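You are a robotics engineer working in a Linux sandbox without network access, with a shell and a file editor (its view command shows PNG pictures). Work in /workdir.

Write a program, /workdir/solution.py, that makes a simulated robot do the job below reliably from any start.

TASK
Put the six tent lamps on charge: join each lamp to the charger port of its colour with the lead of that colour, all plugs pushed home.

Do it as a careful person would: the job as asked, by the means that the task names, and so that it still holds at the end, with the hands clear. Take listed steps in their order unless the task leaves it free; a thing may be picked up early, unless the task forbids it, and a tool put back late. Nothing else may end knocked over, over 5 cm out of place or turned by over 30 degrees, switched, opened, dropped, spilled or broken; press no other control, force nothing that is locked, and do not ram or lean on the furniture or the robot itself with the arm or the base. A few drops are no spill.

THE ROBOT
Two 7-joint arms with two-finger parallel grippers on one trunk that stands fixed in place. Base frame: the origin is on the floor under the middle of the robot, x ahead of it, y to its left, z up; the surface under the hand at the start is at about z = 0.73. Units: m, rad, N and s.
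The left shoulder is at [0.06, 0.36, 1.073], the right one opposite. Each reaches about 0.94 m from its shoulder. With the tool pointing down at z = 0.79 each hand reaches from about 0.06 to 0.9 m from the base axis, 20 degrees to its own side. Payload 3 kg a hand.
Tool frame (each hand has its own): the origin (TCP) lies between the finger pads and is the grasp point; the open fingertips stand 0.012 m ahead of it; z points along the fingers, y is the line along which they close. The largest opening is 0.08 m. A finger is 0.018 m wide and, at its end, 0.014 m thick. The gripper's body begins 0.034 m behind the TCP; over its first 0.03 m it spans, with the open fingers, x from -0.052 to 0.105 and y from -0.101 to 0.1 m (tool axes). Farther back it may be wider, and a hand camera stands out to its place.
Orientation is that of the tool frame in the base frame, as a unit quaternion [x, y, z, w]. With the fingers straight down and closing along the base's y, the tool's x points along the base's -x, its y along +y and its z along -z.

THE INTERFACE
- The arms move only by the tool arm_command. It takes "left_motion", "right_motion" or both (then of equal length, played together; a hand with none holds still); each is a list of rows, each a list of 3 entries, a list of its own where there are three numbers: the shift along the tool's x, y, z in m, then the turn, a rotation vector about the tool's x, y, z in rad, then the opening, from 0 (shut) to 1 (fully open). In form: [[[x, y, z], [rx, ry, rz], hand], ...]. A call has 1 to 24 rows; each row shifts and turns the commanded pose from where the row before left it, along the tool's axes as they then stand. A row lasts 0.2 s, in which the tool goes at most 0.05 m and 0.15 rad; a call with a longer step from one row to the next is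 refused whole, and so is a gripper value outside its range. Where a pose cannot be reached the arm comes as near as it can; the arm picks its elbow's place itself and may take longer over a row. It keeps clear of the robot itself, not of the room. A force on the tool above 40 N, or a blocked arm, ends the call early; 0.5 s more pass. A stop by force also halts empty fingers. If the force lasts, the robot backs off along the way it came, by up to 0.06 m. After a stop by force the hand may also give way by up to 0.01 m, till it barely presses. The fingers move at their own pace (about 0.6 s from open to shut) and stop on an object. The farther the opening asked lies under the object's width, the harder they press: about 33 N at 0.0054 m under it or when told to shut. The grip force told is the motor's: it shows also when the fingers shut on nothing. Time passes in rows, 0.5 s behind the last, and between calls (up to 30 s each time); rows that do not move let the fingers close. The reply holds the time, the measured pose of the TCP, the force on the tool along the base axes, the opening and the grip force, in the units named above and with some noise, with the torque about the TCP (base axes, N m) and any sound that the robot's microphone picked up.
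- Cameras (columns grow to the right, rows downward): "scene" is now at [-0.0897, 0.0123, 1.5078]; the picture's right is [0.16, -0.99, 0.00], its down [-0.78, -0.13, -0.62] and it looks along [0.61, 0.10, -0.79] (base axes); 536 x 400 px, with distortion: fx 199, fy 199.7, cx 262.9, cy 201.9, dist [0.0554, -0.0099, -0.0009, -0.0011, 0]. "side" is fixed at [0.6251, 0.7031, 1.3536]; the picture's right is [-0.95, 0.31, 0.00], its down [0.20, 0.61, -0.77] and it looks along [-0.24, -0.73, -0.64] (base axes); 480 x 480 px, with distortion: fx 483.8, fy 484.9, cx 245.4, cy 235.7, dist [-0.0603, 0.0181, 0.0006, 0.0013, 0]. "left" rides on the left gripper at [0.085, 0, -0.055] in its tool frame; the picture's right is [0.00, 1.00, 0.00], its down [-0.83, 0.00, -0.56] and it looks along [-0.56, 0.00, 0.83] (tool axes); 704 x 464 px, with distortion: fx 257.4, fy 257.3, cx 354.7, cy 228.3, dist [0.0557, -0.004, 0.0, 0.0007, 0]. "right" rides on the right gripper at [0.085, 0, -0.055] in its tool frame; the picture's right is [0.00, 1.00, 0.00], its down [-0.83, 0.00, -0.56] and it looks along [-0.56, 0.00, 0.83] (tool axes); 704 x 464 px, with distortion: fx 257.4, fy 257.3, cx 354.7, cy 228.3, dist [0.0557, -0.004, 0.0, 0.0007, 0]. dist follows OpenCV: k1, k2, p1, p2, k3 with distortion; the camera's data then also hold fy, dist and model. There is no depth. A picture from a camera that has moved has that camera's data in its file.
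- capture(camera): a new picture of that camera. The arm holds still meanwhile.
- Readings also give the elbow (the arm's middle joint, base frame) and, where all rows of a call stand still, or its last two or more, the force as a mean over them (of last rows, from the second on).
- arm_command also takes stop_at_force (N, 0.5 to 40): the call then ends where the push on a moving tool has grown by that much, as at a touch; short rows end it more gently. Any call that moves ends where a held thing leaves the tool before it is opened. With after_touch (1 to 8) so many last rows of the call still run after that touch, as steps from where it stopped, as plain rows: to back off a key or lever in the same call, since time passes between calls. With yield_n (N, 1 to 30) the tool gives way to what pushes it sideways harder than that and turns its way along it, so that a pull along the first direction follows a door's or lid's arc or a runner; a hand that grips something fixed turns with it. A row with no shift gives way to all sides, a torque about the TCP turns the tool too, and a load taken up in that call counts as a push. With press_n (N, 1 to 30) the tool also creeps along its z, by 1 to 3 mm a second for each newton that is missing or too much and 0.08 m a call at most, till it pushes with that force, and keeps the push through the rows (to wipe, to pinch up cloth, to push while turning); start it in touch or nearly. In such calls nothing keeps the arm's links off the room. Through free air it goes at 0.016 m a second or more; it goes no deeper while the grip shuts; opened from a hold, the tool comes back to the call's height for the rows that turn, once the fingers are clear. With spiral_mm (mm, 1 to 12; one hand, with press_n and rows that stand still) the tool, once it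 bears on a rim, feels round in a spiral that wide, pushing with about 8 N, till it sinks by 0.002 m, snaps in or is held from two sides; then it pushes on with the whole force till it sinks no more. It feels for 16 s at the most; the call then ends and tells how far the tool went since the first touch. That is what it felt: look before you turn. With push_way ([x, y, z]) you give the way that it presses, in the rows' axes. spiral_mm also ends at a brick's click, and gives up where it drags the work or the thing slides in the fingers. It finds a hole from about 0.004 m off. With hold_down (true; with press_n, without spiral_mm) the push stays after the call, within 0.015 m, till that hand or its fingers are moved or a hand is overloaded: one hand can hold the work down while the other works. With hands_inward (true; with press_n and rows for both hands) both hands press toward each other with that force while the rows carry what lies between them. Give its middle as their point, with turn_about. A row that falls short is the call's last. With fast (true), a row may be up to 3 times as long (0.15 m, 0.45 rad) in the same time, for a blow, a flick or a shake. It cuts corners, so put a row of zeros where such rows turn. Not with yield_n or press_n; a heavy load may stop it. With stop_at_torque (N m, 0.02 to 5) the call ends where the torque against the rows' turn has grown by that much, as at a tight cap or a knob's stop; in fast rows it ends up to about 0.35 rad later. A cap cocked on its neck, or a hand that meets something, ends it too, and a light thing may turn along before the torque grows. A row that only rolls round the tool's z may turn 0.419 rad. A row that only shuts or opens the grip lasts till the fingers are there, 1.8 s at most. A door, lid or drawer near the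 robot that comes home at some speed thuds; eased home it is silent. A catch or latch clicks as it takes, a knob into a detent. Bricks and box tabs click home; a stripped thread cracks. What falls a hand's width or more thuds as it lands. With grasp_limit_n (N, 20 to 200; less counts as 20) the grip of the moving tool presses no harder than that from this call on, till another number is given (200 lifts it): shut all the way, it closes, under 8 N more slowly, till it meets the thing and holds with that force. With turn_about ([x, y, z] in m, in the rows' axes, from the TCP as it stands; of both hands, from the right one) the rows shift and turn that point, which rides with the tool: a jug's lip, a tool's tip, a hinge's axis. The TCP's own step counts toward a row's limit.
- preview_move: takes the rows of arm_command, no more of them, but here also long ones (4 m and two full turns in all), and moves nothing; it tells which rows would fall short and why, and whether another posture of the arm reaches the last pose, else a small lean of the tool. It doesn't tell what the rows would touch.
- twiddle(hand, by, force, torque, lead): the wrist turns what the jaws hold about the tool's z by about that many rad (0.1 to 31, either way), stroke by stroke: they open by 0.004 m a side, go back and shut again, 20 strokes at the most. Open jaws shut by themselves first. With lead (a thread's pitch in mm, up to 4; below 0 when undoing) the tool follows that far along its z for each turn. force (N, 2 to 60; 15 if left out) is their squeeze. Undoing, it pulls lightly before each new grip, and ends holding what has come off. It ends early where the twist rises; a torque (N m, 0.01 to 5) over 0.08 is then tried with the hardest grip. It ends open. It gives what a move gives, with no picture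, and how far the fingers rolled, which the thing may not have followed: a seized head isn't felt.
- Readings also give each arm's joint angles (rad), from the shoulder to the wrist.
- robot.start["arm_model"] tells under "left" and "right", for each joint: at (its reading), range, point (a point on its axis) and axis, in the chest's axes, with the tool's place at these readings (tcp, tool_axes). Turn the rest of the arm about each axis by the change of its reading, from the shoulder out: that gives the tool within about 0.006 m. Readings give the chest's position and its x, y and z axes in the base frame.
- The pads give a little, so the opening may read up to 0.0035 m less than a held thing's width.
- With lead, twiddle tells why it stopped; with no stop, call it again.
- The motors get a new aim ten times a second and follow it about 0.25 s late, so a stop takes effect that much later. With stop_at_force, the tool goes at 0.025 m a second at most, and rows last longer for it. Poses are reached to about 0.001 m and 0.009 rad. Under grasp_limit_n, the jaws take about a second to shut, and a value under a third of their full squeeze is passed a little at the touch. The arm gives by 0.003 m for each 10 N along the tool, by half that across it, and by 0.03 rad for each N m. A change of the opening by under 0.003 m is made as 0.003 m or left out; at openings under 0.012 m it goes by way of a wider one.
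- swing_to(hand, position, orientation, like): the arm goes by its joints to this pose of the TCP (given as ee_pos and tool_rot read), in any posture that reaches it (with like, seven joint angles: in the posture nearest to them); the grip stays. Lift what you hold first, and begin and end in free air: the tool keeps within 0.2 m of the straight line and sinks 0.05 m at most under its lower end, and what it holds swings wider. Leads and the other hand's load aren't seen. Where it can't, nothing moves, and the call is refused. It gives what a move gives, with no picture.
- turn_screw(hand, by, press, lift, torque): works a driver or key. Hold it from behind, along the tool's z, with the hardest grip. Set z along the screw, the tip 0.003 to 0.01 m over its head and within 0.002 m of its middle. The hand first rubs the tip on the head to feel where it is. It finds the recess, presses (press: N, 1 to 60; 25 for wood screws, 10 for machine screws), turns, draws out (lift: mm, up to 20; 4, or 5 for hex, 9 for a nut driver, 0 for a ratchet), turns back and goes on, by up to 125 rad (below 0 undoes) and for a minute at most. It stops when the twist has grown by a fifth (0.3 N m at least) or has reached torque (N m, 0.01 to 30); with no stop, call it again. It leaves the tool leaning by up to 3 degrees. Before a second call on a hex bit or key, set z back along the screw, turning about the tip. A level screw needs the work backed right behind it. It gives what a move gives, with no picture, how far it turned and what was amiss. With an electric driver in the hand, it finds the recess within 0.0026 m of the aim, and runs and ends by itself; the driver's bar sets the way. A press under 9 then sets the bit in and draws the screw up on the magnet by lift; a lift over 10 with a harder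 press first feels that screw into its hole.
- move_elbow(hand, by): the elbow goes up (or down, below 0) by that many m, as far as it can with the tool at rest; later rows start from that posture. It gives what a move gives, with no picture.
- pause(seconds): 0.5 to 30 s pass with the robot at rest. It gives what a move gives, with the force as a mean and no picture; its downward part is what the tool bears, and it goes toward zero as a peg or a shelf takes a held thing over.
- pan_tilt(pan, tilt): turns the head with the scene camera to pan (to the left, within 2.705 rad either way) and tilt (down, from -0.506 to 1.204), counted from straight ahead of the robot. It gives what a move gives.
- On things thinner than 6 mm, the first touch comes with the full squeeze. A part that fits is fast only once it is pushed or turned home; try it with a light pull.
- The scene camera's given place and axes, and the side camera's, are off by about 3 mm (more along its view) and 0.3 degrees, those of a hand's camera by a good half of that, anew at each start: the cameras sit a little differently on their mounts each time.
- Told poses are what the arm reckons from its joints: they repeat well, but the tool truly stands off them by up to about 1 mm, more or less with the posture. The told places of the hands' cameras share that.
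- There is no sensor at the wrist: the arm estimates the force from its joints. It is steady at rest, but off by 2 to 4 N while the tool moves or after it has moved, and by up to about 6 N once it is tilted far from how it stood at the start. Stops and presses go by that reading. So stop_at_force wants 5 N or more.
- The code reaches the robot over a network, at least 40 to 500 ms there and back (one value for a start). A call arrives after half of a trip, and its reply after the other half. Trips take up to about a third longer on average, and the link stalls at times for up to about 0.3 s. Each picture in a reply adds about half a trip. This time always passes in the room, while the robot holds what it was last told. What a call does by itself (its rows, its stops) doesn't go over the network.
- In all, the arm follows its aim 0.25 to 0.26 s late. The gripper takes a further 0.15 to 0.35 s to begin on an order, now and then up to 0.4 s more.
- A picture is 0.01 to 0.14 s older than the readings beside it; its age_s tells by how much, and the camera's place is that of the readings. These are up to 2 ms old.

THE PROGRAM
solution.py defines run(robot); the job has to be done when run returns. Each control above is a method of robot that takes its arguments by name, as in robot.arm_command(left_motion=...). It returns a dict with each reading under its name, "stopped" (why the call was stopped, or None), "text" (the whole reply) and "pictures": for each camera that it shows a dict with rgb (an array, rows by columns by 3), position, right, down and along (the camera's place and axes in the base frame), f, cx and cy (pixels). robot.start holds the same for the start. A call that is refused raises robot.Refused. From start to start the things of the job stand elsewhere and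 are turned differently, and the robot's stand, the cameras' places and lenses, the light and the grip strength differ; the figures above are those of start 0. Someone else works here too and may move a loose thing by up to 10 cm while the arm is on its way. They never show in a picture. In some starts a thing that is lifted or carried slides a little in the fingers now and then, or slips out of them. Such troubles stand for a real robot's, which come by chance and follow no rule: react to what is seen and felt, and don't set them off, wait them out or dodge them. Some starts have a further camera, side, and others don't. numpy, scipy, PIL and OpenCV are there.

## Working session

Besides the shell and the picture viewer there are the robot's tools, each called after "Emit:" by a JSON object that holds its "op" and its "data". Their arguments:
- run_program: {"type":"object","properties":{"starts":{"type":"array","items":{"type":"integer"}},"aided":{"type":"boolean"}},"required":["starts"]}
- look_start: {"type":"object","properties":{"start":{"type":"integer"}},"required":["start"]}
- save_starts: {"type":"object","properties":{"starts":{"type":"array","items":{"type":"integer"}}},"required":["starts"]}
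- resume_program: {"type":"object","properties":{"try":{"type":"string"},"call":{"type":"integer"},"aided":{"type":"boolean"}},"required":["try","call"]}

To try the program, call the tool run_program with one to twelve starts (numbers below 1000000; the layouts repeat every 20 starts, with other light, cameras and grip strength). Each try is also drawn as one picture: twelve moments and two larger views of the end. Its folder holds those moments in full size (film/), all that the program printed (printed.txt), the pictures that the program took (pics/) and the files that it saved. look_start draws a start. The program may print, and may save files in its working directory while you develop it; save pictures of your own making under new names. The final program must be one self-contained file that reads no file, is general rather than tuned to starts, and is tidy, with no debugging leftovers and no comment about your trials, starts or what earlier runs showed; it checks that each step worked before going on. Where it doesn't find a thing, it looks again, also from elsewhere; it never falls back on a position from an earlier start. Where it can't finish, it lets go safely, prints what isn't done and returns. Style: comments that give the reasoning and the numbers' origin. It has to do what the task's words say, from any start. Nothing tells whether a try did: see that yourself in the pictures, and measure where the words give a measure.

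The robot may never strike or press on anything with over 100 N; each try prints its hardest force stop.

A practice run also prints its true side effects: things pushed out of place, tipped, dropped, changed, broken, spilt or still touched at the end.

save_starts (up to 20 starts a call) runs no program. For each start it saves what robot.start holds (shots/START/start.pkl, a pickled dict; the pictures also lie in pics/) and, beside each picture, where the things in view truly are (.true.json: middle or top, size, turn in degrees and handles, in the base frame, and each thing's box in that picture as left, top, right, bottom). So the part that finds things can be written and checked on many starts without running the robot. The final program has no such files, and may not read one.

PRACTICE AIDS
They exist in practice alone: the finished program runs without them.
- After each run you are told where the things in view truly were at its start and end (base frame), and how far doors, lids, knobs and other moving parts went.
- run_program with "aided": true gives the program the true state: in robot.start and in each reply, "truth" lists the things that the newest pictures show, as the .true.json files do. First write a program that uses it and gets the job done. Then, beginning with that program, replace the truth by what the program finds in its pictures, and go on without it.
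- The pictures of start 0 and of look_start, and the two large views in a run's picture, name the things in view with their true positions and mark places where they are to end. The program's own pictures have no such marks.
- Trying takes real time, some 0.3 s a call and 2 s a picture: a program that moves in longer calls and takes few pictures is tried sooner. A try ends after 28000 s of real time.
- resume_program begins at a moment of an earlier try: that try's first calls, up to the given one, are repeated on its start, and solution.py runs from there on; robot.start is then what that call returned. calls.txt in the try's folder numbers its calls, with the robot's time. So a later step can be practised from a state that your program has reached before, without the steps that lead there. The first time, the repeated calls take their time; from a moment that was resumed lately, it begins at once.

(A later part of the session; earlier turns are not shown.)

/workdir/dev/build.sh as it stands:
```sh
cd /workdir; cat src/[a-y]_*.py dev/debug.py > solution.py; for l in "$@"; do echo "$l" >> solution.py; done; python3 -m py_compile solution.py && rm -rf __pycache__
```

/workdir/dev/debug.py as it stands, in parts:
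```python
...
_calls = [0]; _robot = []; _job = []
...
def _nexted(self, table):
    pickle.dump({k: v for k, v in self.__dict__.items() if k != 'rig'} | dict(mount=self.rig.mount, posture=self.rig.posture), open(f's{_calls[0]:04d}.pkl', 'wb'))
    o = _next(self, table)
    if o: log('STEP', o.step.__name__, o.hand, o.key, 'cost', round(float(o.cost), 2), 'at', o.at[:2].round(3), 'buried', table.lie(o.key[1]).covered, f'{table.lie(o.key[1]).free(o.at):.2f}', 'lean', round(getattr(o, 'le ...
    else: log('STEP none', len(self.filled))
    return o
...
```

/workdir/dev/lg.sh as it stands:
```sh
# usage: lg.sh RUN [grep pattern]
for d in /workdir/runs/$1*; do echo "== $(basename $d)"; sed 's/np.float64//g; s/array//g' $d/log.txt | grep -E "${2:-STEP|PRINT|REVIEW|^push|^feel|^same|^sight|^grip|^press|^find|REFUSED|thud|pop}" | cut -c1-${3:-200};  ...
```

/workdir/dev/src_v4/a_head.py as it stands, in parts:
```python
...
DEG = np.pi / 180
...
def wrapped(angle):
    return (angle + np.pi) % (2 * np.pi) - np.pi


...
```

```bash
cd /workdir/dev && python3 ba.py 2 0.62 025_start57:186+,276,282+ 025_start62:146+,224+ 025_start59:266+ 025_start53:389; cd ..; bash dev/lg.sh 025 "STEP|PRINT" 110 | sed -n '/start57/,/start58/p;/start62/,$p'
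```

```text
== 025_start57
STEP connect left ('port', 'green') cost 0.97 at [0.383 0.027] buried 0 1.00 lean 45 call 12
STEP connect left ('lamp', 'green') cost 0.63 at [0.435 0.067] buried 0 1.00 lean 45 call 43
STEP connect left ('port', 'white') cost 0.81 at [0.463 0.21 ] buried 0 1.00 lean 45 call 70
STEP connect right ('lamp', 'white') cost 0.52 at [ 0.44  -0.054] buried 0 1.00 lean 35 call 102
STEP connect left ('port', 'yellow') cost 1.07 at [0.395 0.235] buried 0 1.00 lean 45 call 129
STEP connect left ('lamp', 'yellow') cost 0.32 at [0.437 0.236] buried 0 1.00 lean 35 call 160
STEP move_lead left ('port', 'blue') cost 3.28 at [0.552 0.435] buried 0 1.00 lean 0 call 186
STEP connect left ('port', 'blue') cost 0.66 at [0.424 0.344] buried 0 1.00 lean 45 call 204
STEP connect left ('lamp', 'blue') cost 0.28 at [0.434 0.299] buried 0 1.00 lean 35 call 236
STEP connect right ('port', 'orange') cost 5.73 at [0.444 0.121] buried 2 0.67 lean 45 call 263
PRINT orange lead: something is under the fingers
STEP move_lead left ('port', 'red') cost 10.99 at [ 0.498 -0.049] buried 1 0.65 lean 0 call 276
STEP move_lead left ('port', 'red') cost 10.98 at [ 0.507 -0.018] buried 1 0.65 lean 0 call 279
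STEP move_lead left ('port', 'red') cost 10.98 at [ 0.507 -0.018] buried 1 0.65 lean 0 call 282
STEP connect left ('port', 'red') cost 0.46 at [0.434 0.354] buried 0 1.00 lean 45 call 301
STEP connect left ('lamp', 'red') cost 0.07 at [0.429 0.063] buried 0 1.00 lean 45 call 333
STEP connect left ('port', 'orange') cost 1.66 at [0.443 0.122] buried 0 1.00 lean 45 call 360
STEP connect left ('lamp', 'orange') cost 0.31 at [0.445 0.21 ] buried 0 1.00 lean 35 call 391
STEP none 12
PRINT All six lamps are on charge.
== 025_start58
== 025_start62
STEP connect left ('port', 'white') cost 3.78 at [0.616 0.162] buried 0 1.00 lean 45 call 12
STEP connect right ('lamp', 'white') cost 2.2 at [0.578 0.165] buried 0 1.00 lean 35 call 44
STEP connect left ('port', 'yellow') cost 1.46 at [0.583 0.094] buried 0 1.00 lean 45 call 79
STEP connect left ('lamp', 'yellow') cost 0.64 at [0.577 0.197] buried 0 1.00 lean 35 call 119
STEP move_lead left ('port', 'blue') cost 3.29 at [0.694 0.346] buried 0 1.00 lean 0 call 146
STEP connect left ('port', 'blue') cost 2.06 at [0.582 0.123] buried 0 1.00 lean 45 call 164
STEP connect left ('lamp', 'blue') cost 1.67 at [0.602 0.224] buried 0 1.00 lean 35 call 196
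STEP move_lead right ('port', 'red') cost 3.98 at [ 0.704 -0.238] buried 0 1.00 lean 0 call 224
STEP connect left ('port', 'red') cost 1.75 at [0.546 0.149] buried 0 1.00 lean 45 call 243
STEP connect left ('lamp', 'red') cost 0.68 at [0.595 0.25 ] buried 0 1.00 lean 35 call 276
STEP connect right ('port', 'orange') cost 6.15 at [ 0.621 -0.08 ] buried 2 0.64 lean 45 call 303
STEP connect right ('lamp', 'orange') cost 1.19 at [0.595 0.071] buried 0 1.00 lean 35 call 337
STEP connect left ('port', 'green') cost 2.31 at [ 0.533 -0.055] buried 0 1.00 lean 35 call 364
PRINT green lead: something is under the fingers
STEP connect left ('port', 'green') cost 2.31 at [ 0.564 -0.048] buried 0 1.00 lean 35 call 377
STEP connect left ('lamp', 'green') cost 0.83 at [0.608 0.285] buried 0 1.00 lean 35 call 408
STEP none 12
PRINT All six lamps are on charge.
```

View /workdir/dev/a.png

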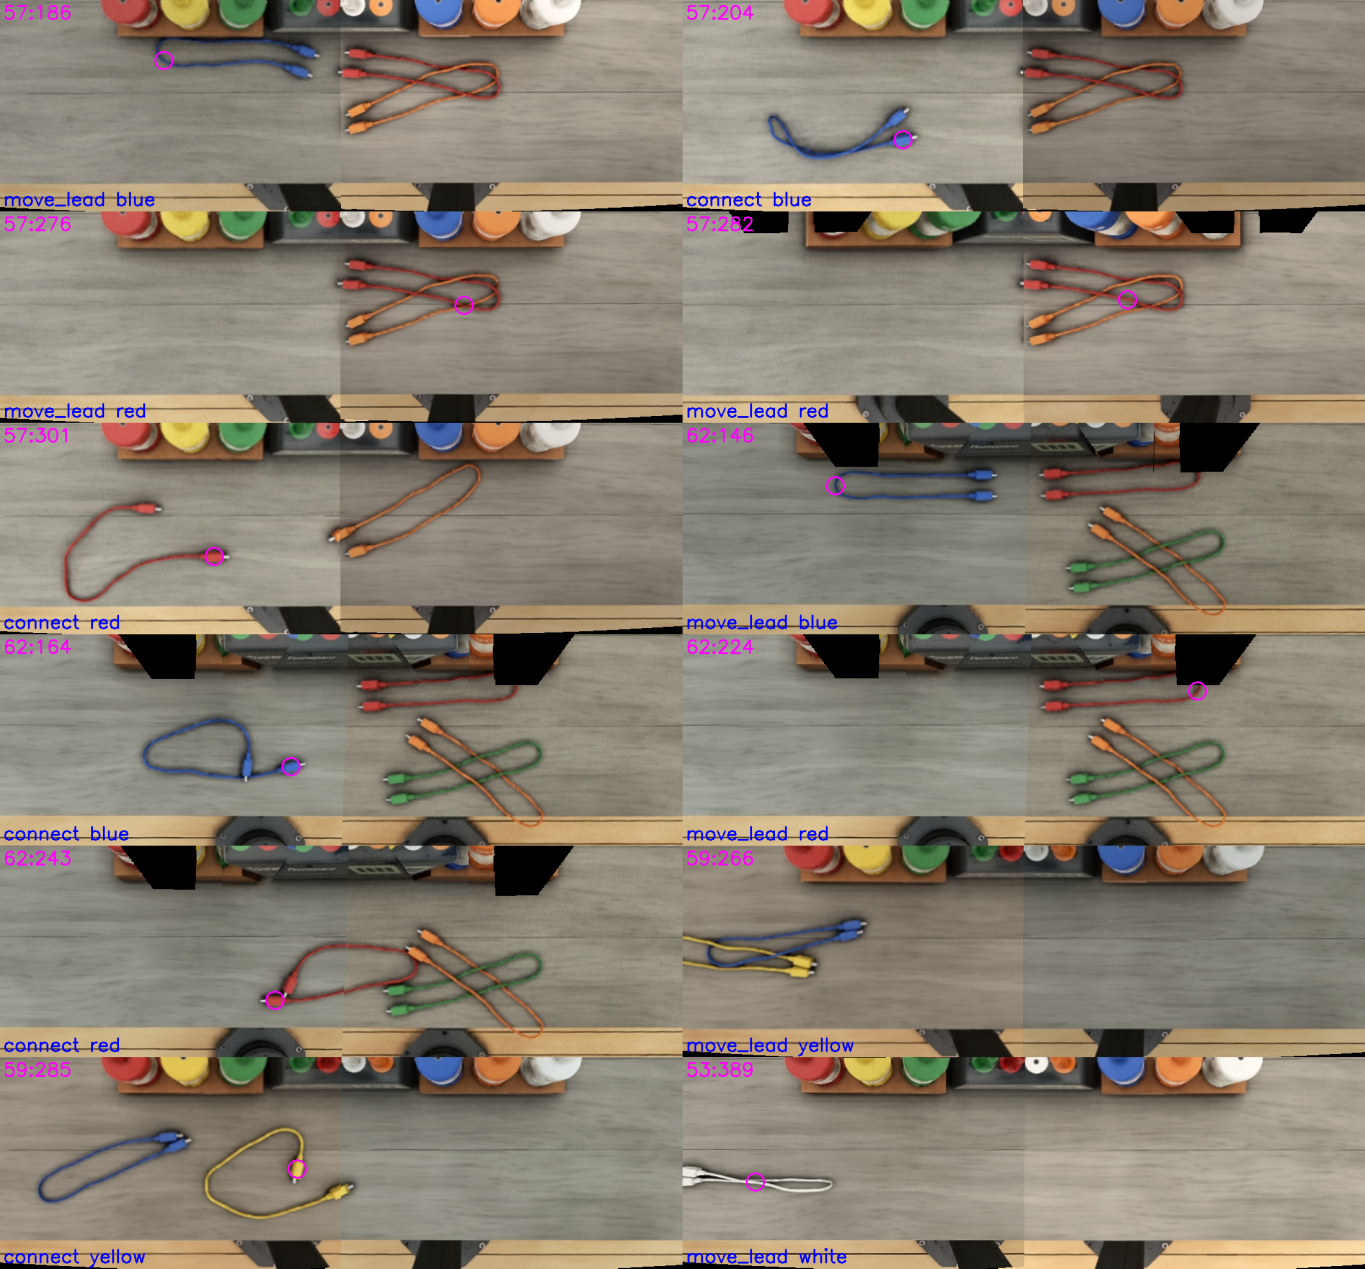

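```bash
cd /workdir && python3 - <<'E'
s=open('dev/debug.py').read()
s=s.replace("'call', _calls[0])\n    else","*(['way', round(wrapped(o.way) / DEG), o.far] if hasattr(o, 'far') else []), 'call', _calls[0])\n    else")
open('dev/debug.py','w').write(s)
E
bash dev/build.sh "MAX_SETBACKS = 9"; for r in 025_start45 025_start49 025_start53 025_start57 025_start62; do grep -B6 "under the fingers" runs/$r/log.txt | cut -c1-210; echo; done
```

```text
   #277 t=537/1249 r [0.4000 -0.5497 1.0999 | 0 20 -0] e[ 0.   0.3 -0.1] F[0.1, 2.0, -2.3] w0.0192 q[-0.1 -0.3 -0.3  2.3 -0.2  1.5 -0.3]  
   #277 t=537/1249 l [0.4593 0.2249 0.8030 | -105 45 -0] e[-1.3  0.1  0.7] F[-1.1, 2.2, -1.0] w0.0192 q[ 0.7  0.4 -0.1  2.4 -0.9  0.9 -0.4]  
   look left 278
same_plug [ 1.7 -0.1] -0 q0.91
   #279 t=538/1252 l [0.4680 0.2494 0.7636 | -105 45 -0] e[-0.7  0.1  0.3] F[-1.0, 2.7, -1.0] w0.0192 q[ 0.7  0.5 -0.2  2.4 -1.   0.8 -0.4]  
   #280 t=541/1255 l [0.4705 0.2562 0.7537 | -105 45 0] e[-1.1 -4.   7.7] F[-1.5, 1.9, 1.4] w0.0193 q[ 0.7  0.5 -0.2  2.4 -1.1  0.8 -0.4] {'stop_at_force': 8} ["stopped in row 9 (left hand): the force on the to
PRINT white lead: something is under the fingers

   #267 t=521/1125 l [0.4002 0.5497 1.1002 | -0 20 0] e[ 0.2 -0.3  0.2] F[-0.9, -0.3, -1.3] w0.0193 q[-0.2 -0.3 -0.2  2.3 -0.2  1.5 -0.3]  
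   #267 t=521/1125 r [0.5230 -0.0819 0.8022 | -81 45 0] e[-0.7 -0.1 -0.1] F[0.2, 0.0, -0.2] w0.0193 q[0.3 0.5 0.1 2.2 1.3 0.7 0.6]  
   look right 268
same_plug [0.6 1.1] -1 q0.94
   #269 t=523/1129 r [0.5202 -0.0561 0.7635 | -82 45 0] e[ 0.3 -0.5  0.2] F[-0.9, 0.9, 0.4] w0.0193 q[0.3 0.6 0.1 2.1 1.4 0.7 0.6]  
   #270 t=526/1131 r [0.5199 -0.0516 0.7572 | -82 45 0] e[ 1.6 -7.2 11.2] F[-1.0, -1.4, 1.2] w0.0193 q[0.3 0.6 0.1 2.1 1.4 0.7 0.6] {'stop_at_force': 8} ["stopped in row 7 (right hand): the force on the tool ch
PRINT orange lead: something is under the fingers

   #46 t=81/155 r [0.4007 -0.5493 1.1002 | -0 20 0] e[0.7 0.7 0.2] F[-0.4, 0.4, 0.0] w0.0206 q[-0.  -0.3 -0.4  2.3 -0.2  1.5 -0.3]  
   #46 t=81/155 l [0.4689 0.0745 0.8020 | 22 45 -0] e[-0.3  0.4 -0.3] F[1.7, 0.0, 1.5] w0.0193 q[0.3 0.6 0.2 2.  0.5 1.2 0.5]  
   look left 47
same_plug [ 0.6 -0.1] 3 q0.94
   #48 t=83/159 l [0.4454 0.0652 0.7635 | 25 45 -0] e[-0.5  0.   0.2] F[0.4, 0.6, 1.9] w0.0193 q[0.3 0.7 0.2 2.  0.5 1.1 0.5]  
   #49 t=85/167 l [0.4426 0.0630 0.7579 | 25 45 -0] e[ 7.   2.6 11.9] F[-0.1, 0.3, 1.6] w0.0193 q[0.3 0.7 0.2 2.  0.5 1.  0.5] {'stop_at_force': 8} ["stopped in row 7 (left hand): the force on the tool changed 
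PRINT green lead: something is under the fingers

   #264 t=574/1279 l [0.3999 0.5497 1.0995 | 0 20 0] e[-0.1 -0.3 -0.5] F[0.0, -1.4, 1.0] w0.0191 q[-0.2 -0.3 -0.2  2.3 -0.2  1.5 -0.4]  
   #264 t=574/1279 r [0.4557 0.0790 0.8020 | -75 45 0] e[ 0.2 -1.  -0.3] F[-2.7, -3.6, 0.2] w0.0191 q[0.4 0.6 0.4 2.1 1.3 0.5 0.8]  
   look right 265
same_plug [0.5 1.5] -0 q0.95
   #266 t=577/1284 r [0.4492 0.1047 0.7632 | -76 45 -0] e[-0.1 -1.3 -0.1] F[-2.5, -3.7, 0.7] w0.0191 q[0.4 0.7 0.4 2.  1.4 0.5 0.7]  
   #267 t=579/1288 r [0.4486 0.1091 0.7578 | -76 45 -0] e[ 2.1 -7.9 11.8] F[-2.1, -3.0, 1.0] w0.0191 q[0.4 0.7 0.4 2.  1.4 0.4 0.7] {'stop_at_force': 8} ["stopped in row 7 (right hand): the force on the tool ch
PRINT orange lead: something is under the fingers

   #365 t=639/1562 r [0.4000 -0.5499 1.0999 | -0 20 0] e[ 0.   0.1 -0.1] F[-1.4, -1.4, 2.3] w0.0194 q[-0.1 -0.3 -0.3  2.3 -0.2  1.5 -0.3]  
   #365 t=639/1562 l [0.5448 -0.0885 0.8086 | -69 35 0] e[-1.  -0.   0.5] F[-0.9, -1.1, -0.5] w0.0194 q[ 0.7  1.1  0.2  1.  -0.4  1.7 -0.3]  
   look left 366
same_plug [1.3 0.8] -1 q0.97
   #367 t=641/1564 l [0.5392 -0.0684 0.7660 | -69 35 0] e[-0.2  0.2  0.9] F[-1.5, -1.6, -0.5] w0.0194 q[ 0.7  1.1  0.2  1.1 -0.4  1.5 -0.2]  
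   #368 t=643/1565 l [0.5379 -0.0650 0.7578 | -69 35 0] e[ 1.7 -5.  11.8] F[-1.7, -1.8, 0.7] w0.0194 q[ 0.7  1.1  0.2  1.1 -0.4  1.5 -0.2] {'stop_at_force': 8} ["stopped in row 8 (left hand): the force on the t
PRINT green lead: something is under the fingers
```

Emit:
{"op": "run_program", "data": {"starts": [46,50,59,57,62,44,51,52,54,55,56,58]}}

```text
start 46: the program ran to its end; ended at 843 s after 441 calls; force stops 0; side effects: none; picture: runs/026_start46/film.png
truly, at the start (base frame, m): red lead middle [0.641, -0.142, 0.733]; red plug middle [0.64, -0.009, 0.736], turned 115.0 degrees; red plug middle [0.672, -0.012, 0.736], turned 156.0 degrees; yellow lead middle [0.507, 0.137, 0.733]; yellow plug middle [0.486, 0.004, 0.736], turned 78.0 degrees; yellow plug middle [0.52, 0.003, 0.736], turned 119.0 degrees; green lead middle [0.566, -0.276, 0.733]; green plug middle [0.503, -0.154, 0.736], turned 111.0 degrees; green plug middle [0.536, -0.147, 0.736], turned -50.0 degrees; blue lead middle [0.62, 0.221, 0.733]; blue plug middle [0.636, 0.089, 0.736], turned -96.0 degrees; blue plug middle [0.669, 0.095, 0.736], turned 102.0 degrees; orange lead middle [0.598, -0.209, 0.734]; orange plug middle [0.565, -0.081, 0.736], turned -16.0 degrees; orange plug middle [0.598, -0.073, 0.736], turned -42.0 degrees; white lead middle [0.538, 0.145, 0.743]
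truly, at the end (base frame, m): red lead middle [0.76, 0.211, 0.829]; red plug middle [0.73, 0.054, 0.814], turned 0.0 degrees; red plug middle [0.731, 0.312, 0.838], turned -180.0 degrees; yellow lead middle [0.785, 0.102, 0.821]; yellow plug middle [0.73, -0.018, 0.814], turned -179.0 degrees; yellow plug middle [0.73, 0.24, 0.838], turned 1.0 degrees; green lead middle [0.796, 0.141, 0.819]; green plug middle [0.73, 0.168, 0.838], turned 90.0 degrees; green plug middle [0.73, 0.09, 0.814], turned 90.0 degrees; blue lead middle [0.784, -0.09, 0.835]; blue plug middle [0.73, 0.018, 0.814], turned 180.0 degrees; blue plug middle [0.73, -0.168, 0.838], turned 1.0 degrees; orange lead middle [0.806, -0.168, 0.83]; orange plug middle [0.73, -0.09, 0.814], turned 0.0 degrees; orange plug middle [0.73, -0.24, 0.838], turned -179.0 degrees; white lead middle [0.784, -0.173, 0.824]
green lead: something is under the fingers
green lead: the plug is not where it was
All six lamps are on charge.

start 50: the program ran to its end; ended at 779 s after 444 calls; force stops 0; side effects: none; picture: runs/026_start50/film.png
truly, at the start (base frame, m): red lead middle [0.496, -0.142, 0.733]; red plug middle [0.479, -0.009, 0.736], turned -111.0 degrees; red plug middle [0.513, -0.009, 0.736], turned -64.0 degrees; yellow lead middle [0.3, 0.304, 0.732]; yellow plug middle [0.336, 0.176, 0.736], turned 103.0 degrees; yellow plug middle [0.366, 0.187, 0.736], turned -76.0 degrees; green lead middle [0.354, -0.161, 0.733]; green plug middle [0.333, -0.028, 0.736], turned 83.0 degrees; green plug middle [0.367, -0.027, 0.736], turned 111.0 degrees; blue lead middle [0.496, 0.242, 0.733]; blue plug middle [0.479, 0.109, 0.736], turned -93.0 degrees; blue plug middle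 [0.513, 0.109, 0.736], turned -80.0 degrees; orange lead middle [0.435, -0.099, 0.733]; orange plug middle [0.414, 0.034, 0.736], turned 99.0 degrees; orange plug middle [0.448, 0.035, 0.736], turned 137.0 degrees; white lead middle [0.348, 0.226, 0.734]
truly, at the end (base frame, m): red lead middle [0.62, 0.245, 0.84]; red plug middle [0.578, 0.112, 0.814], turned 1.0 degrees; red plug middle [0.58, 0.362, 0.838], turned 180.0 degrees; yellow lead middle [0.626, 0.187, 0.844]; yellow plug middle [0.58, 0.29, 0.838], turned -90.0 degrees; yellow plug middle [0.574, 0.04, 0.814], turned 180.0 degrees; green lead middle [0.627, 0.184, 0.811]; green plug middle [0.581, 0.148, 0.814], turned 0.0 degrees; green plug middle [0.58, 0.218, 0.838], turned -179.0 degrees; blue lead middle [0.639, -0.004, 0.825]; blue plug middle [0.576, 0.076, 0.814], turned 180.0 degrees; blue plug middle [0.58, -0.118, 0.838], turned 0.0 degrees; orange lead middle [0.643, -0.108, 0.814]; orange plug middle [0.569, -0.032, 0.814], turned 0.0 degrees; orange plug middle [0.58, -0.189, 0.838], turned -180.0 degrees; white lead middle [0.623, -0.141, 0.823]
yellow lead: the hand was held up
All six lamps are on charge.

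start 59: the program ran to its end; ended at 849 s after 488 calls; force stops 0; side effects: none; picture: runs/026_start59/film.png
truly, at the start (base frame, m): red lead middle [0.561, -0.09, 0.733]; red plug middle [0.543, 0.043, 0.736], turned -115.0 degrees; red plug middle [0.577, 0.044, 0.736], turned 91.0 degrees; yellow lead middle [0.454, 0.302, 0.733]; yellow plug middle [0.397, 0.187, 0.736], turned 163.0 degrees; yellow plug middle [0.427, 0.166, 0.736], turned 159.0 degrees; green lead middle [0.479, -0.178, 0.734]; green plug middle [0.396, -0.072, 0.736], turned -56.0 degrees; green plug middle [0.424, -0.057, 0.737], turned -61.0 degrees; blue lead middle [0.528, 0.29, 0.733]; blue plug middle [0.528, 0.156, 0.736], turned 6.0 degrees; blue plug middle [0.563, 0.16, 0.736], turned 42.0 degrees; orange lead middle [0.451, -0.083, 0.733]; orange plug middle [0.463, 0.049, 0.736], turned -114.0 degrees; orange plug middle [0.496, 0.044, 0.736], turned 77.0 degrees; white lead middle [0.487, 0.294, 0.736]
truly, at the end (base frame, m): red lead middle [0.67, 0.305, 0.832]; red plug middle [0.63, 0.154, 0.814], turned 0.0 degrees; red plug middle [0.629, 0.411, 0.838], turned 90.0 degrees; yellow lead middle [0.632, 0.185, 0.841]; yellow plug middle [0.63, 0.082, 0.814], turned 91.0 degrees; yellow plug middle [0.63, 0.34, 0.838], turned -1.0 degrees; green lead middle [0.689, 0.233, 0.815]; green plug middle [0.63, 0.19, 0.814], turned 0.0 degrees; green plug middle [0.63, 0.268, 0.838], turned -180.0 degrees; blue lead middle [0.677, 0.033, 0.845]; blue plug middle [0.63, 0.118, 0.814], turned -180.0 degrees; blue plug middle [0.629, -0.067, 0.838], turned 0.0 degrees; orange lead middle [0.692, -0.065, 0.808]; orange plug middle [0.63, 0.01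, 0.814], turned 0.0 degrees; orange plug middle [0.63, -0.14, 0.838], turned 180.0 degrees; white lead middle [0.676, -0.073, 0.828]
yellow lead: the plug is not where it was
yellow lead: the plug is not where it was
yellow lead: the plug is not where it was
yellow lead: the plug is not where it was
yellow lead: the plug is not where it was
yellow lead: the plug is not where it was
yellow lead: the cable is not where it was
yellow lead: the cable is not where it was
All six lamps are on charge.

start 57: the program ran to its end; ended at 1064 s after 480 calls; force stops 0; side effects: none; picture: runs/026_start57/film.png
truly, at the start (base frame, m): red lead middle [0.527, -0.004, 0.734]; red plug middle [0.533, 0.132, 0.736], turned -101.0 degrees; red plug middle [0.564, 0.121, 0.736], turned -171.0 degrees; yellow lead middle [0.427, 0.364, 0.733]; yellow plug middle [0.396, 0.234, 0.736], turned -63.0 degrees; yellow plug middle [0.429, 0.23, 0.736], turned 88.0 degrees; green lead middle [0.437, -0.096, 0.733]; green plug middle [0.384, 0.028, 0.736], turned 98.0 degrees; green plug middle [0.416, 0.037, 0.736], turned 125.0 degrees; blue lead middle [0.567, 0.343, 0.733]; blue plug middle [0.536, 0.218, 0.736], turned 37.0 degrees; blue plug middle [0.568, 0.207, 0.736], turned 78.0 degrees; orange lead middle [0.504, -0.002, 0.733]; orange plug middle [0.445, 0.122, 0.736], turned 58.0 degrees; orange plug middle [0.474, 0.123, 0.736], turned 109.0 degrees; white lead middle [0.481, 0.342, 0.733]
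truly, at the end (base frame, m): red lead middle [0.679, 0.339, 0.847]; red plug middle [0.63, 0.204, 0.814], turned -89.0 degrees; red plug middle [0.629, 0.462, 0.838], turned -90.0 degrees; yellow lead middle [0.669, 0.28, 0.835]; yellow plug middle [0.63, 0.132, 0.814], turned -179.0 degrees; yellow plug middle [0.629, 0.39, 0.838], turned 0.0 degrees; green lead middle [0.687, 0.3, 0.815]; green plug middle [0.63, 0.24, 0.814], turned 1.0 degrees; green plug middle [0.629, 0.318, 0.838], turned -179.0 degrees; blue lead middle [0.665, 0.04, 0.832]; blue plug middle [0.63, 0.168, 0.814], turned 180.0 degrees; blue plug middle [0.63, -0.018, 0.838], turned 2.0 degrees; orange lead middle [0.687, -0.022, 0.825]; orange plug middle [0.63, 0.06, 0.814], turned 0.0 degrees; orange plug middle [0.629, -0.09, 0.838], turned -179.0 degrees; white lead middle [0.672, -0.024, 0.818]
orange lead: something is under the fingers
orange lead: something is under the fingers
red lead: something is under the fingers
red lead: something is under the fingers
All six lamps are on charge.

start 62: the program ran to its end; ended at 745 s after 417 calls; force stops 0; side effects: none; picture: runs/026_start62/film.png
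truly, at the start (base frame, m): red lead middle [0.708, -0.139, 0.733]; red plug middle [0.681, -0.008, 0.736], turned 123.0 degrees; red plug middle [0.715, -0.005, 0.736], turned 60.0 degrees; yellow lead middle [0.57, 0.231, 0.733]; yellow plug middle [0.55, 0.099, 0.736], turned -124.0 degrees; yellow plug middle [0.584, 0.097, 0.736], turned 91.0 degrees; green lead middle [0.578, -0.179, 0.734]; green plug middle [0.532, -0.052, 0.736], turned 101.0 degrees; green plug middle [0.564, -0.048, 0.736], turned 76.0 degrees; blue lead middle [0.696, 0.242, 0.733]; blue plug middle [0.679, 0.109, 0.736], turned -93.0 degrees; blue plug middle [0.713, 0.109, 0.736], turned -80.0 degrees; orange lead middle [0.558, -0.198, 0.733]; orange plug middle [0.622, -0.081, 0.737], turned -119.0 degrees; orange plug middle [0.65, -0.1, 0.736], turned 27.0 degrees; white lead middle [0.585, 0.292, 0.734]
truly, at the end (base frame, m): red lead middle [0.813, 0.242, 0.854]; red plug middle [0.775, 0.097, 0.814], turned 0.0 degrees; red plug middle [0.78, 0.362, 0.838], turned 180.0 degrees; yellow lead middle [0.811, 0.162, 0.835]; yellow plug middle [0.78, 0.29, 0.838], turned 0.0 degrees; yellow plug middle [0.776, 0.025, 0.814], turned -178.0 degrees; green lead middle [0.848, 0.182, 0.817]; green plug middle [0.78, 0.218, 0.838], turned 180.0 degrees; green plug middle [0.775, 0.133, 0.814], turned -1.0 degrees; blue lead middle [0.83, -0.05, 0.85]; blue plug middle [0.776, 0.061, 0.814], turned 180.0 degrees; blue plug middle [0.78, -0.118, 0.838], turned 0.0 degrees; orange lead middle [0.842, -0.108, 0.823]; orange plug middle [0.778, -0.047, 0.814], turned 0.0 degrees; orange plug middle [0.78, -0.19, 0.838], turned 180.0 degrees; white lead middle [0.815, -0.161, 0.821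]
All six lamps are on charge.

start 44: the program ran to its end; ended at 839 s after 439 calls; force stops 0; side effects: none; picture: runs/026_start44/film.png
truly, at the start (base frame, m): red lead middle [0.56, -0.073, 0.733]; red plug middle [0.539, 0.059, 0.736], turned 121.0 degrees; red plug middle [0.573, 0.06, 0.736], turned 58.0 degrees; yellow lead middle [0.423, 0.387, 0.735]; yellow plug middle [0.389, 0.263, 0.736], turned -15.0 degrees; yellow plug middle [0.423, 0.249, 0.736], turned -72.0 degrees; green lead middle [0.389, -0.057, 0.733]; green plug middle [0.384, 0.077, 0.736], turned 76.0 degrees; green plug middle [0.418, 0.074, 0.736], turned 104.0 degrees; blue lead middle [0.526, 0.288, 0.733]; blue plug middle [0.54, 0.155, 0.736], turned 105.0 degrees; blue plug middle [0.573, 0.163, 0.736], turned 96.0 degrees; orange lead middle [0.485, -0.093, 0.733]; orange plug middle [0.462, 0.039, 0.736], turned 100.0 degrees; orange plug middle [0.496, 0.041, 0.736], turned 138.0 degrees; white lead middle [0.45, 0.353, 0.733]
truly, at the end (base frame, m): red lead middle [0.674, 0.295, 0.843]; red plug middle [0.63, 0.154, 0.814], turned 0.0 degrees; red plug middle [0.63, 0.412, 0.838], turned 90.0 degrees; yellow lead middle [0.675, 0.218, 0.839]; yellow plug middle [0.63, 0.34, 0.838], turned 90.0 degrees; yellow plug middle [0.63, 0.082, 0.814], turned -179.0 degrees; green lead middle [0.689, 0.233, 0.815]; green plug middle [0.63, 0.19, 0.814], turned 1.0 degrees; green plug middle [0.629, 0.267, 0.838], turned 179.0 degrees; blue lead middle [0.696, 0.037, 0.825]; blue plug middle [0.63, 0.118, 0.814], turned -179.0 degrees; blue plug middle [0.63, -0.069, 0.838], turned 0.0 degrees; orange lead middle [0.695, -0.061, 0.811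]; orange plug middle [0.63, 0.01, 0.814], turned 1.0 degrees; orange plug middle [0.63, -0.14, 0.838], turned -180.0 degrees; white lead middle [0.659, -0.114, 0.853]
white lead: something is under the fingers
white lead: something is under the fingers
All six lamps are on charge.

start 51: the program ran to its end; ended at 701 s after 394 calls; force stops 0; side effects: none; picture: runs/026_start51/film.png
truly, at the start (base frame, m): red lead middle [0.6, -0.286, 0.733]; red plug middle [0.58, -0.155, 0.736], turned 119.0 degrees; red plug middle [0.614, -0.151, 0.736], turned 77.0 degrees; yellow lead middle [0.508, 0.244, 0.733]; yellow plug middle [0.461, 0.119, 0.736], turned 78.0 degrees; yellow plug middle [0.494, 0.111, 0.736], turned 124.0 degrees; green lead middle [0.465, -0.306, 0.733]; green plug middle [0.447, -0.172, 0.736], turned 82.0 degrees; green plug middle [0.481, -0.172, 0.736], turned 14.0 degrees; blue lead middle [0.6, 0.108, 0.733]; blue plug middle [0.582, -0.026, 0.736], turned 104.0 degrees; blue plug middle [0.616, -0.026, 0.736], turned 70.0 degrees; orange lead middle [0.516, -0.223, 0.733]; orange plug middle [0.509, -0.089, 0.736], turned 77.0 degrees; orange plug middle [0.543, -0.092, 0.736], turned 171.0 degrees; white lead middle [0.511, 0.118, 0.733]
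truly, at the end (base frame, m): red lead middle [0.717, 0.156, 0.844]; red plug middle [0.68, 0.004, 0.814], turned 0.0 degrees; red plug middle [0.681, 0.262, 0.838], turned 180.0 degrees; yellow lead middle [0.741, 0.051, 0.828]; yellow plug middle [0.68, -0.068, 0.814], turned -178.0 degrees; yellow plug middle [0.68, 0.19, 0.838], turned 1.0 degrees; green lead middle [0.74, 0.087, 0.816]; green plug middle [0.68, 0.04, 0.814], turned 0.0 degrees; green plug middle [0.679, 0.118, 0.838], turned 179.0 degrees; blue lead middle [0.738, -0.143, 0.854]; blue plug middle [0.681, -0.032, 0.814], turned 180.0 degrees; blue plug middle [0.681, -0.218, 0.838], turned 0.0 degrees; orange lead middle [0.738, -0.227, 0.822]; orange plug middle [0.68, -0.14, 0.814], turned 0.0 degrees; orange plug middle [0.68, -0.29, 0.838], turned 180.0 degrees; white lead middle [0.715, -0.246, 0.823]
All six lamps are on charge.

start 52: the program ran to its end; ended at 855 s after 473 calls; force stops 0; side effects: none; picture: runs/026_start52/film.png
truly, at the start (base frame, m): red lead middle [0.497, -0.262, 0.733]; red plug middle [0.473, -0.13, 0.736], turned 122.0 degrees; red plug middle [0.507, -0.128, 0.736], turned 59.0 degrees; yellow lead middle [0.32, 0.203, 0.732]; yellow plug middle [0.341, 0.071, 0.736], turned 174.0 degrees; yellow plug middle [0.373, 0.08, 0.736], turned -176.0 degrees; green lead middle [0.353, -0.258, 0.733]; green plug middle [0.353, -0.123, 0.736], turned 74.0 degrees; green plug middle [0.387, -0.128, 0.736], turned 22.0 degrees; blue lead middle [0.509, 0.195, 0.733]; blue plug middle [0.487, 0.063, 0.736], turned 102.0 degrees; blue plug middle [0.521, 0.062, 0.736], turned 68.0 degrees; orange lead middle [0.416, -0.178, 0.733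]; orange plug middle [0.384, -0.048, 0.736], turned -172.0 degrees; orange plug middle [0.417, -0.058, 0.736], turned -7.0 degrees; white lead middle [0.433, 0.17, 0.733]
truly, at the end (base frame, m): red lead middle [0.616, 0.21, 0.837]; red plug middle [0.58, 0.054, 0.814], turned 0.0 degrees; red plug middle [0.58, 0.311, 0.838], turned 179.0 degrees; yellow lead middle [0.639, 0.095, 0.826]; yellow plug middle [0.58, -0.018, 0.814], turned 180.0 degrees; yellow plug middle [0.58, 0.239, 0.838], turned 90.0 degrees; green lead middle [0.639, 0.138, 0.811]; green plug middle [0.58, 0.168, 0.838], turned 179.0 degrees; green plug middle [0.58, 0.09, 0.814], turned 1.0 degrees; blue lead middle [0.608, -0.106, 0.837]; blue plug middle [0.58, 0.018, 0.814], turned -179.0 degrees; blue plug middle [0.58, -0.168, 0.838], turned 0.0 degrees; orange lead middle [0.63, -0.149, 0.81]; orange plug middle [0.58, -0.09, 0.814], turned -1.0 degrees; orange plug middle [0.58, -0.239, 0.838], turned 0.0 degrees; white lead middle [0.626, -0.169, 0.834]
orange lead: something is under the fingers
All six lamps are on charge.

start 54: the program ran to its end; ended at 833 s after 428 calls; force stops 1, the hardest at 40 N; side effects: none; picture: runs/026_start54/film.png
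truly, at the start (base frame, m): red lead middle [0.557, -0.07, 0.733]; red plug middle [0.531, 0.061, 0.736], turned 122.0 degrees; red plug middle [0.565, 0.063, 0.736], turned 60.0 degrees; yellow lead middle [0.37, 0.271, 0.732]; yellow plug middle [0.379, 0.137, 0.736], turned 145.0 degrees; yellow plug middle [0.412, 0.144, 0.736], turned 173.0 degrees; green lead middle [0.396, -0.072, 0.733]; green plug middle [0.378, 0.061, 0.736], turned 82.0 degrees; green plug middle [0.412, 0.061, 0.736], turned 110.0 degrees; blue lead middle [0.548, 0.357, 0.733]; blue plug middle [0.531, 0.223, 0.736], turned 106.0 degrees; blue plug middle [0.565, 0.223, 0.736], turned 71.0 degrees; orange lead middle [0.473, -0.075, 0.733]; orange plug middle [0.458, 0.059, 0.736], turned 96.0 degrees; orange plug middle [0.492, 0.058, 0.736], turned 134.0 degrees; white lead middle [0.507, 0.284, 0.733]
truly, at the end (base frame, m): red lead middle [0.675, 0.301, 0.841]; red plug middle [0.63, 0.154, 0.814], turned 1.0 degrees; red plug middle [0.63, 0.412, 0.838], turned 179.0 degrees; yellow lead middle [0.67, 0.223, 0.847]; yellow plug middle [0.63, 0.34, 0.838], turned 0.0 degrees; yellow plug middle [0.63, 0.082, 0.814], turned -179.0 degrees; green lead middle [0.681, 0.221, 0.816]; green plug middle [0.63, 0.19, 0.814], turned 0.0 degrees; green plug middle [0.63, 0.268, 0.838], turned -180.0 degrees; blue lead middle [0.645, 0.065, 0.852]; blue plug middle [0.629, 0.118, 0.814], turned 178.0 degrees; blue plug middle [0.63, -0.067, 0.838], turned 0.0 degrees; orange lead middle [0.699, -0.065, 0.814]; orange plug middle [0.63, 0.01, 0.814], turned 0.0 degrees; orange plug middle [0.629, -0.14, 0.838], turned -180.0 degrees; white lead middle [0.678, -0.087, 0.839]
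white lead: something is under the fingers
All six lamps are on charge.

start 55: the program ran to its end; ended at 912 s after 496 calls; force stops 0; side effects: none; picture: runs/026_start55/film.png
truly, at the start (base frame, m): red lead middle [0.517, -0.168, 0.733]; red plug middle [0.485, -0.043, 0.736], turned 158.0 degrees; red plug middle [0.517, -0.032, 0.736], turned 84.0 degrees; yellow lead middle [0.331, 0.209, 0.733]; yellow plug middle [0.342, 0.075, 0.736], turned 119.0 degrees; yellow plug middle [0.375, 0.083, 0.736], turned 150.0 degrees; green lead middle [0.372, -0.305, 0.733]; green plug middle [0.363, -0.171, 0.736], turned 78.0 degrees; green plug middle [0.397, -0.173, 0.736], turned 106.0 degrees; blue lead middle [0.488, 0.181, 0.733]; blue plug middle [0.478, 0.047, 0.736], turned 108.0 degrees; blue plug middle [0.512, 0.049, 0.736], turned 74.0 degrees; orange lead middle [0.447, -0.153, 0.733]; orange plug middle [0.397, -0.028, 0.736], turned 112.0 degrees; orange plug middle [0.429, -0.02, 0.736], turned 150.0 degrees; white lead middle [0.417, 0.181, 0.733]
truly, at the end (base frame, m): red lead middle [0.55, 0.218, 0.832]; red plug middle [0.58, 0.054, 0.814], turned -1.0 degrees; red plug middle [0.58, 0.312, 0.838], turned -179.0 degrees; yellow lead middle [0.619, 0.129, 0.836]; yellow plug middle [0.58, -0.018, 0.814], turned -180.0 degrees; yellow plug middle [0.58, 0.24, 0.838], turned 0.0 degrees; green lead middle [0.641, 0.135, 0.812]; green plug middle [0.58, 0.168, 0.838], turned 180.0 degrees; green plug middle [0.58, 0.09, 0.814], turned 1.0 degrees; blue lead middle [0.632, -0.093, 0.853]; blue plug middle [0.58, 0.018, 0.814], turned -180.0 degrees; blue plug middle [0.58, -0.168, 0.838], turned 0.0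 degrees; orange lead middle [0.646, -0.16, 0.812]; orange plug middle [0.58, -0.09, 0.814], turned 0.0 degrees; orange plug middle [0.58, -0.24, 0.838], turned 179.0 degrees; white lead middle [0.613, -0.156, 0.848]
orange lead: something is under the fingers
orange lead: something is under the fingers
blue lead: the rake was held up
All six lamps are on charge.

start 56: the program ran to its end; ended at 786 s after 460 calls; force stops 0; side effects: none; picture: runs/026_start56/film.png
truly, at the start (base frame, m): red lead middle [0.605, -0.196, 0.733]; red plug middle [0.591, -0.065, 0.736], turned 119.0 degrees; red plug middle [0.625, -0.061, 0.736], turned 78.0 degrees; yellow lead middle [0.473, 0.09, 0.733]; yellow plug middle [0.429, -0.037, 0.736], turned 79.0 degrees; yellow plug middle [0.462, -0.044, 0.736], turned 126.0 degrees; green lead middle [0.485, -0.24, 0.733]; green plug middle [0.432, -0.116, 0.736], turned 96.0 degrees; green plug middle [0.465, -0.107, 0.736], turned 125.0 degrees; blue lead middle [0.592, 0.165, 0.733]; blue plug middle [0.586, 0.031, 0.736], turned 109.0 degrees; blue plug middle [0.62, 0.033, 0.736], turned 75.0 degrees; orange lead middle [0.539, -0.318, 0.734]; orange plug middle [0.514, -0.205, 0.736], turned -61.0 degrees; orange plug middle [0.543, -0.188, 0.736], turned 65.0 degrees; white lead middle [0.538, 0.136, 0.733]
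truly, at the end (base frame, m): red lead middle [0.672, 0.155, 0.854]; red plug middle [0.688, -0.005, 0.814], turned -1.0 degrees; red plug middle [0.68, 0.262, 0.838], turned 180.0 degrees; yellow lead middle [0.752, 0.054, 0.841]; yellow plug middle [0.688, -0.077, 0.814], turned -179.0 degrees; yellow plug middle [0.68, 0.19, 0.838], turned 1.0 degrees; green lead middle [0.743, 0.092, 0.818]; green plug middle [0.688, 0.031, 0.814], turned 1.0 degrees; green plug middle [0.679, 0.117, 0.838], turned 179.0 degrees; blue lead middle [0.739, -0.15, 0.852]; blue plug middle [0.688, -0.041, 0.814], turned -180.0 degrees; blue plug middle [0.68, -0.218, 0.838], turned 0.0 degrees; orange lead middle [0.695, -0.217, 0.873]; orange plug middle [0.687, -0.149, 0.814], turned 0.0 degrees; orange plug middle [0.68, -0.291, 0.838], turned -179.0 degrees; white lead middle [0.733, -0.228, 0.824]
orange lead: something is under the fingers
All six lamps are on charge.

start 58: the program ran to its end; ended at 647 s after 383 calls; force stops 0; side effects: none; picture: runs/026_start58/film.png
truly, at the start (base frame, m): red lead middle [0.539, -0.136, 0.733]; red plug middle [0.534, 0.0, 0.736], turned 138.0 degrees; red plug middle [0.565, -0.008, 0.736], turned -160.0 degrees; yellow lead middle [0.39, 0.35, 0.733]; yellow plug middle [0.408, 0.217, 0.736], turned 106.0 degrees; yellow plug middle [0.44, 0.226, 0.736], turned 152.0 degrees; green lead middle [0.479, -0.15, 0.734]; green plug middle [0.402, -0.041, 0.737], turned -64.0 degrees; green plug middle [0.432, -0.025, 0.736], turned -45.0 degrees; blue lead middle [0.526, 0.277, 0.733]; blue plug middle [0.532, 0.142, 0.736], turned 114.0 degrees; blue plug middle [0.565, 0.148, 0.736], turned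 80.0 degrees; orange lead middle [0.461, -0.052, 0.733]; orange plug middle [0.468, 0.082, 0.736], turned -18.0 degrees; orange plug middle [0.501, 0.076, 0.736], turned -5.0 degrees; white lead middle [0.47, 0.283, 0.733]
truly, at the end (base frame, m): red lead middle [0.68, 0.292, 0.853]; red plug middle [0.629, 0.412, 0.838], turned -179.0 degrees; red plug middle [0.63, 0.154, 0.814], turned -1.0 degrees; yellow lead middle [0.665, 0.206, 0.851]; yellow plug middle [0.63, 0.34, 0.838], turned 0.0 degrees; yellow plug middle [0.63, 0.082, 0.814], turned -180.0 degrees; green lead middle [0.683, 0.229, 0.816]; green plug middle [0.63, 0.19, 0.814], turned 0.0 degrees; green plug middle [0.629, 0.268, 0.838], turned -180.0 degrees; blue lead middle [0.681, 0.003, 0.853]; blue plug middle [0.63, 0.118, 0.814], turned -179.0 degrees; blue plug middle [0.63, -0.068, 0.838], turned 0.0 degrees; orange lead middle [0.689, -0.049, 0.818]; orange plug middle [0.63, 0.01, 0.814], turned 179.0 degrees; orange plug middle [0.63, -0.14, 0.838], turned 0.0 degrees; white lead middle [0.666, -0.101, 0.817]
All six lamps are on charge.
```

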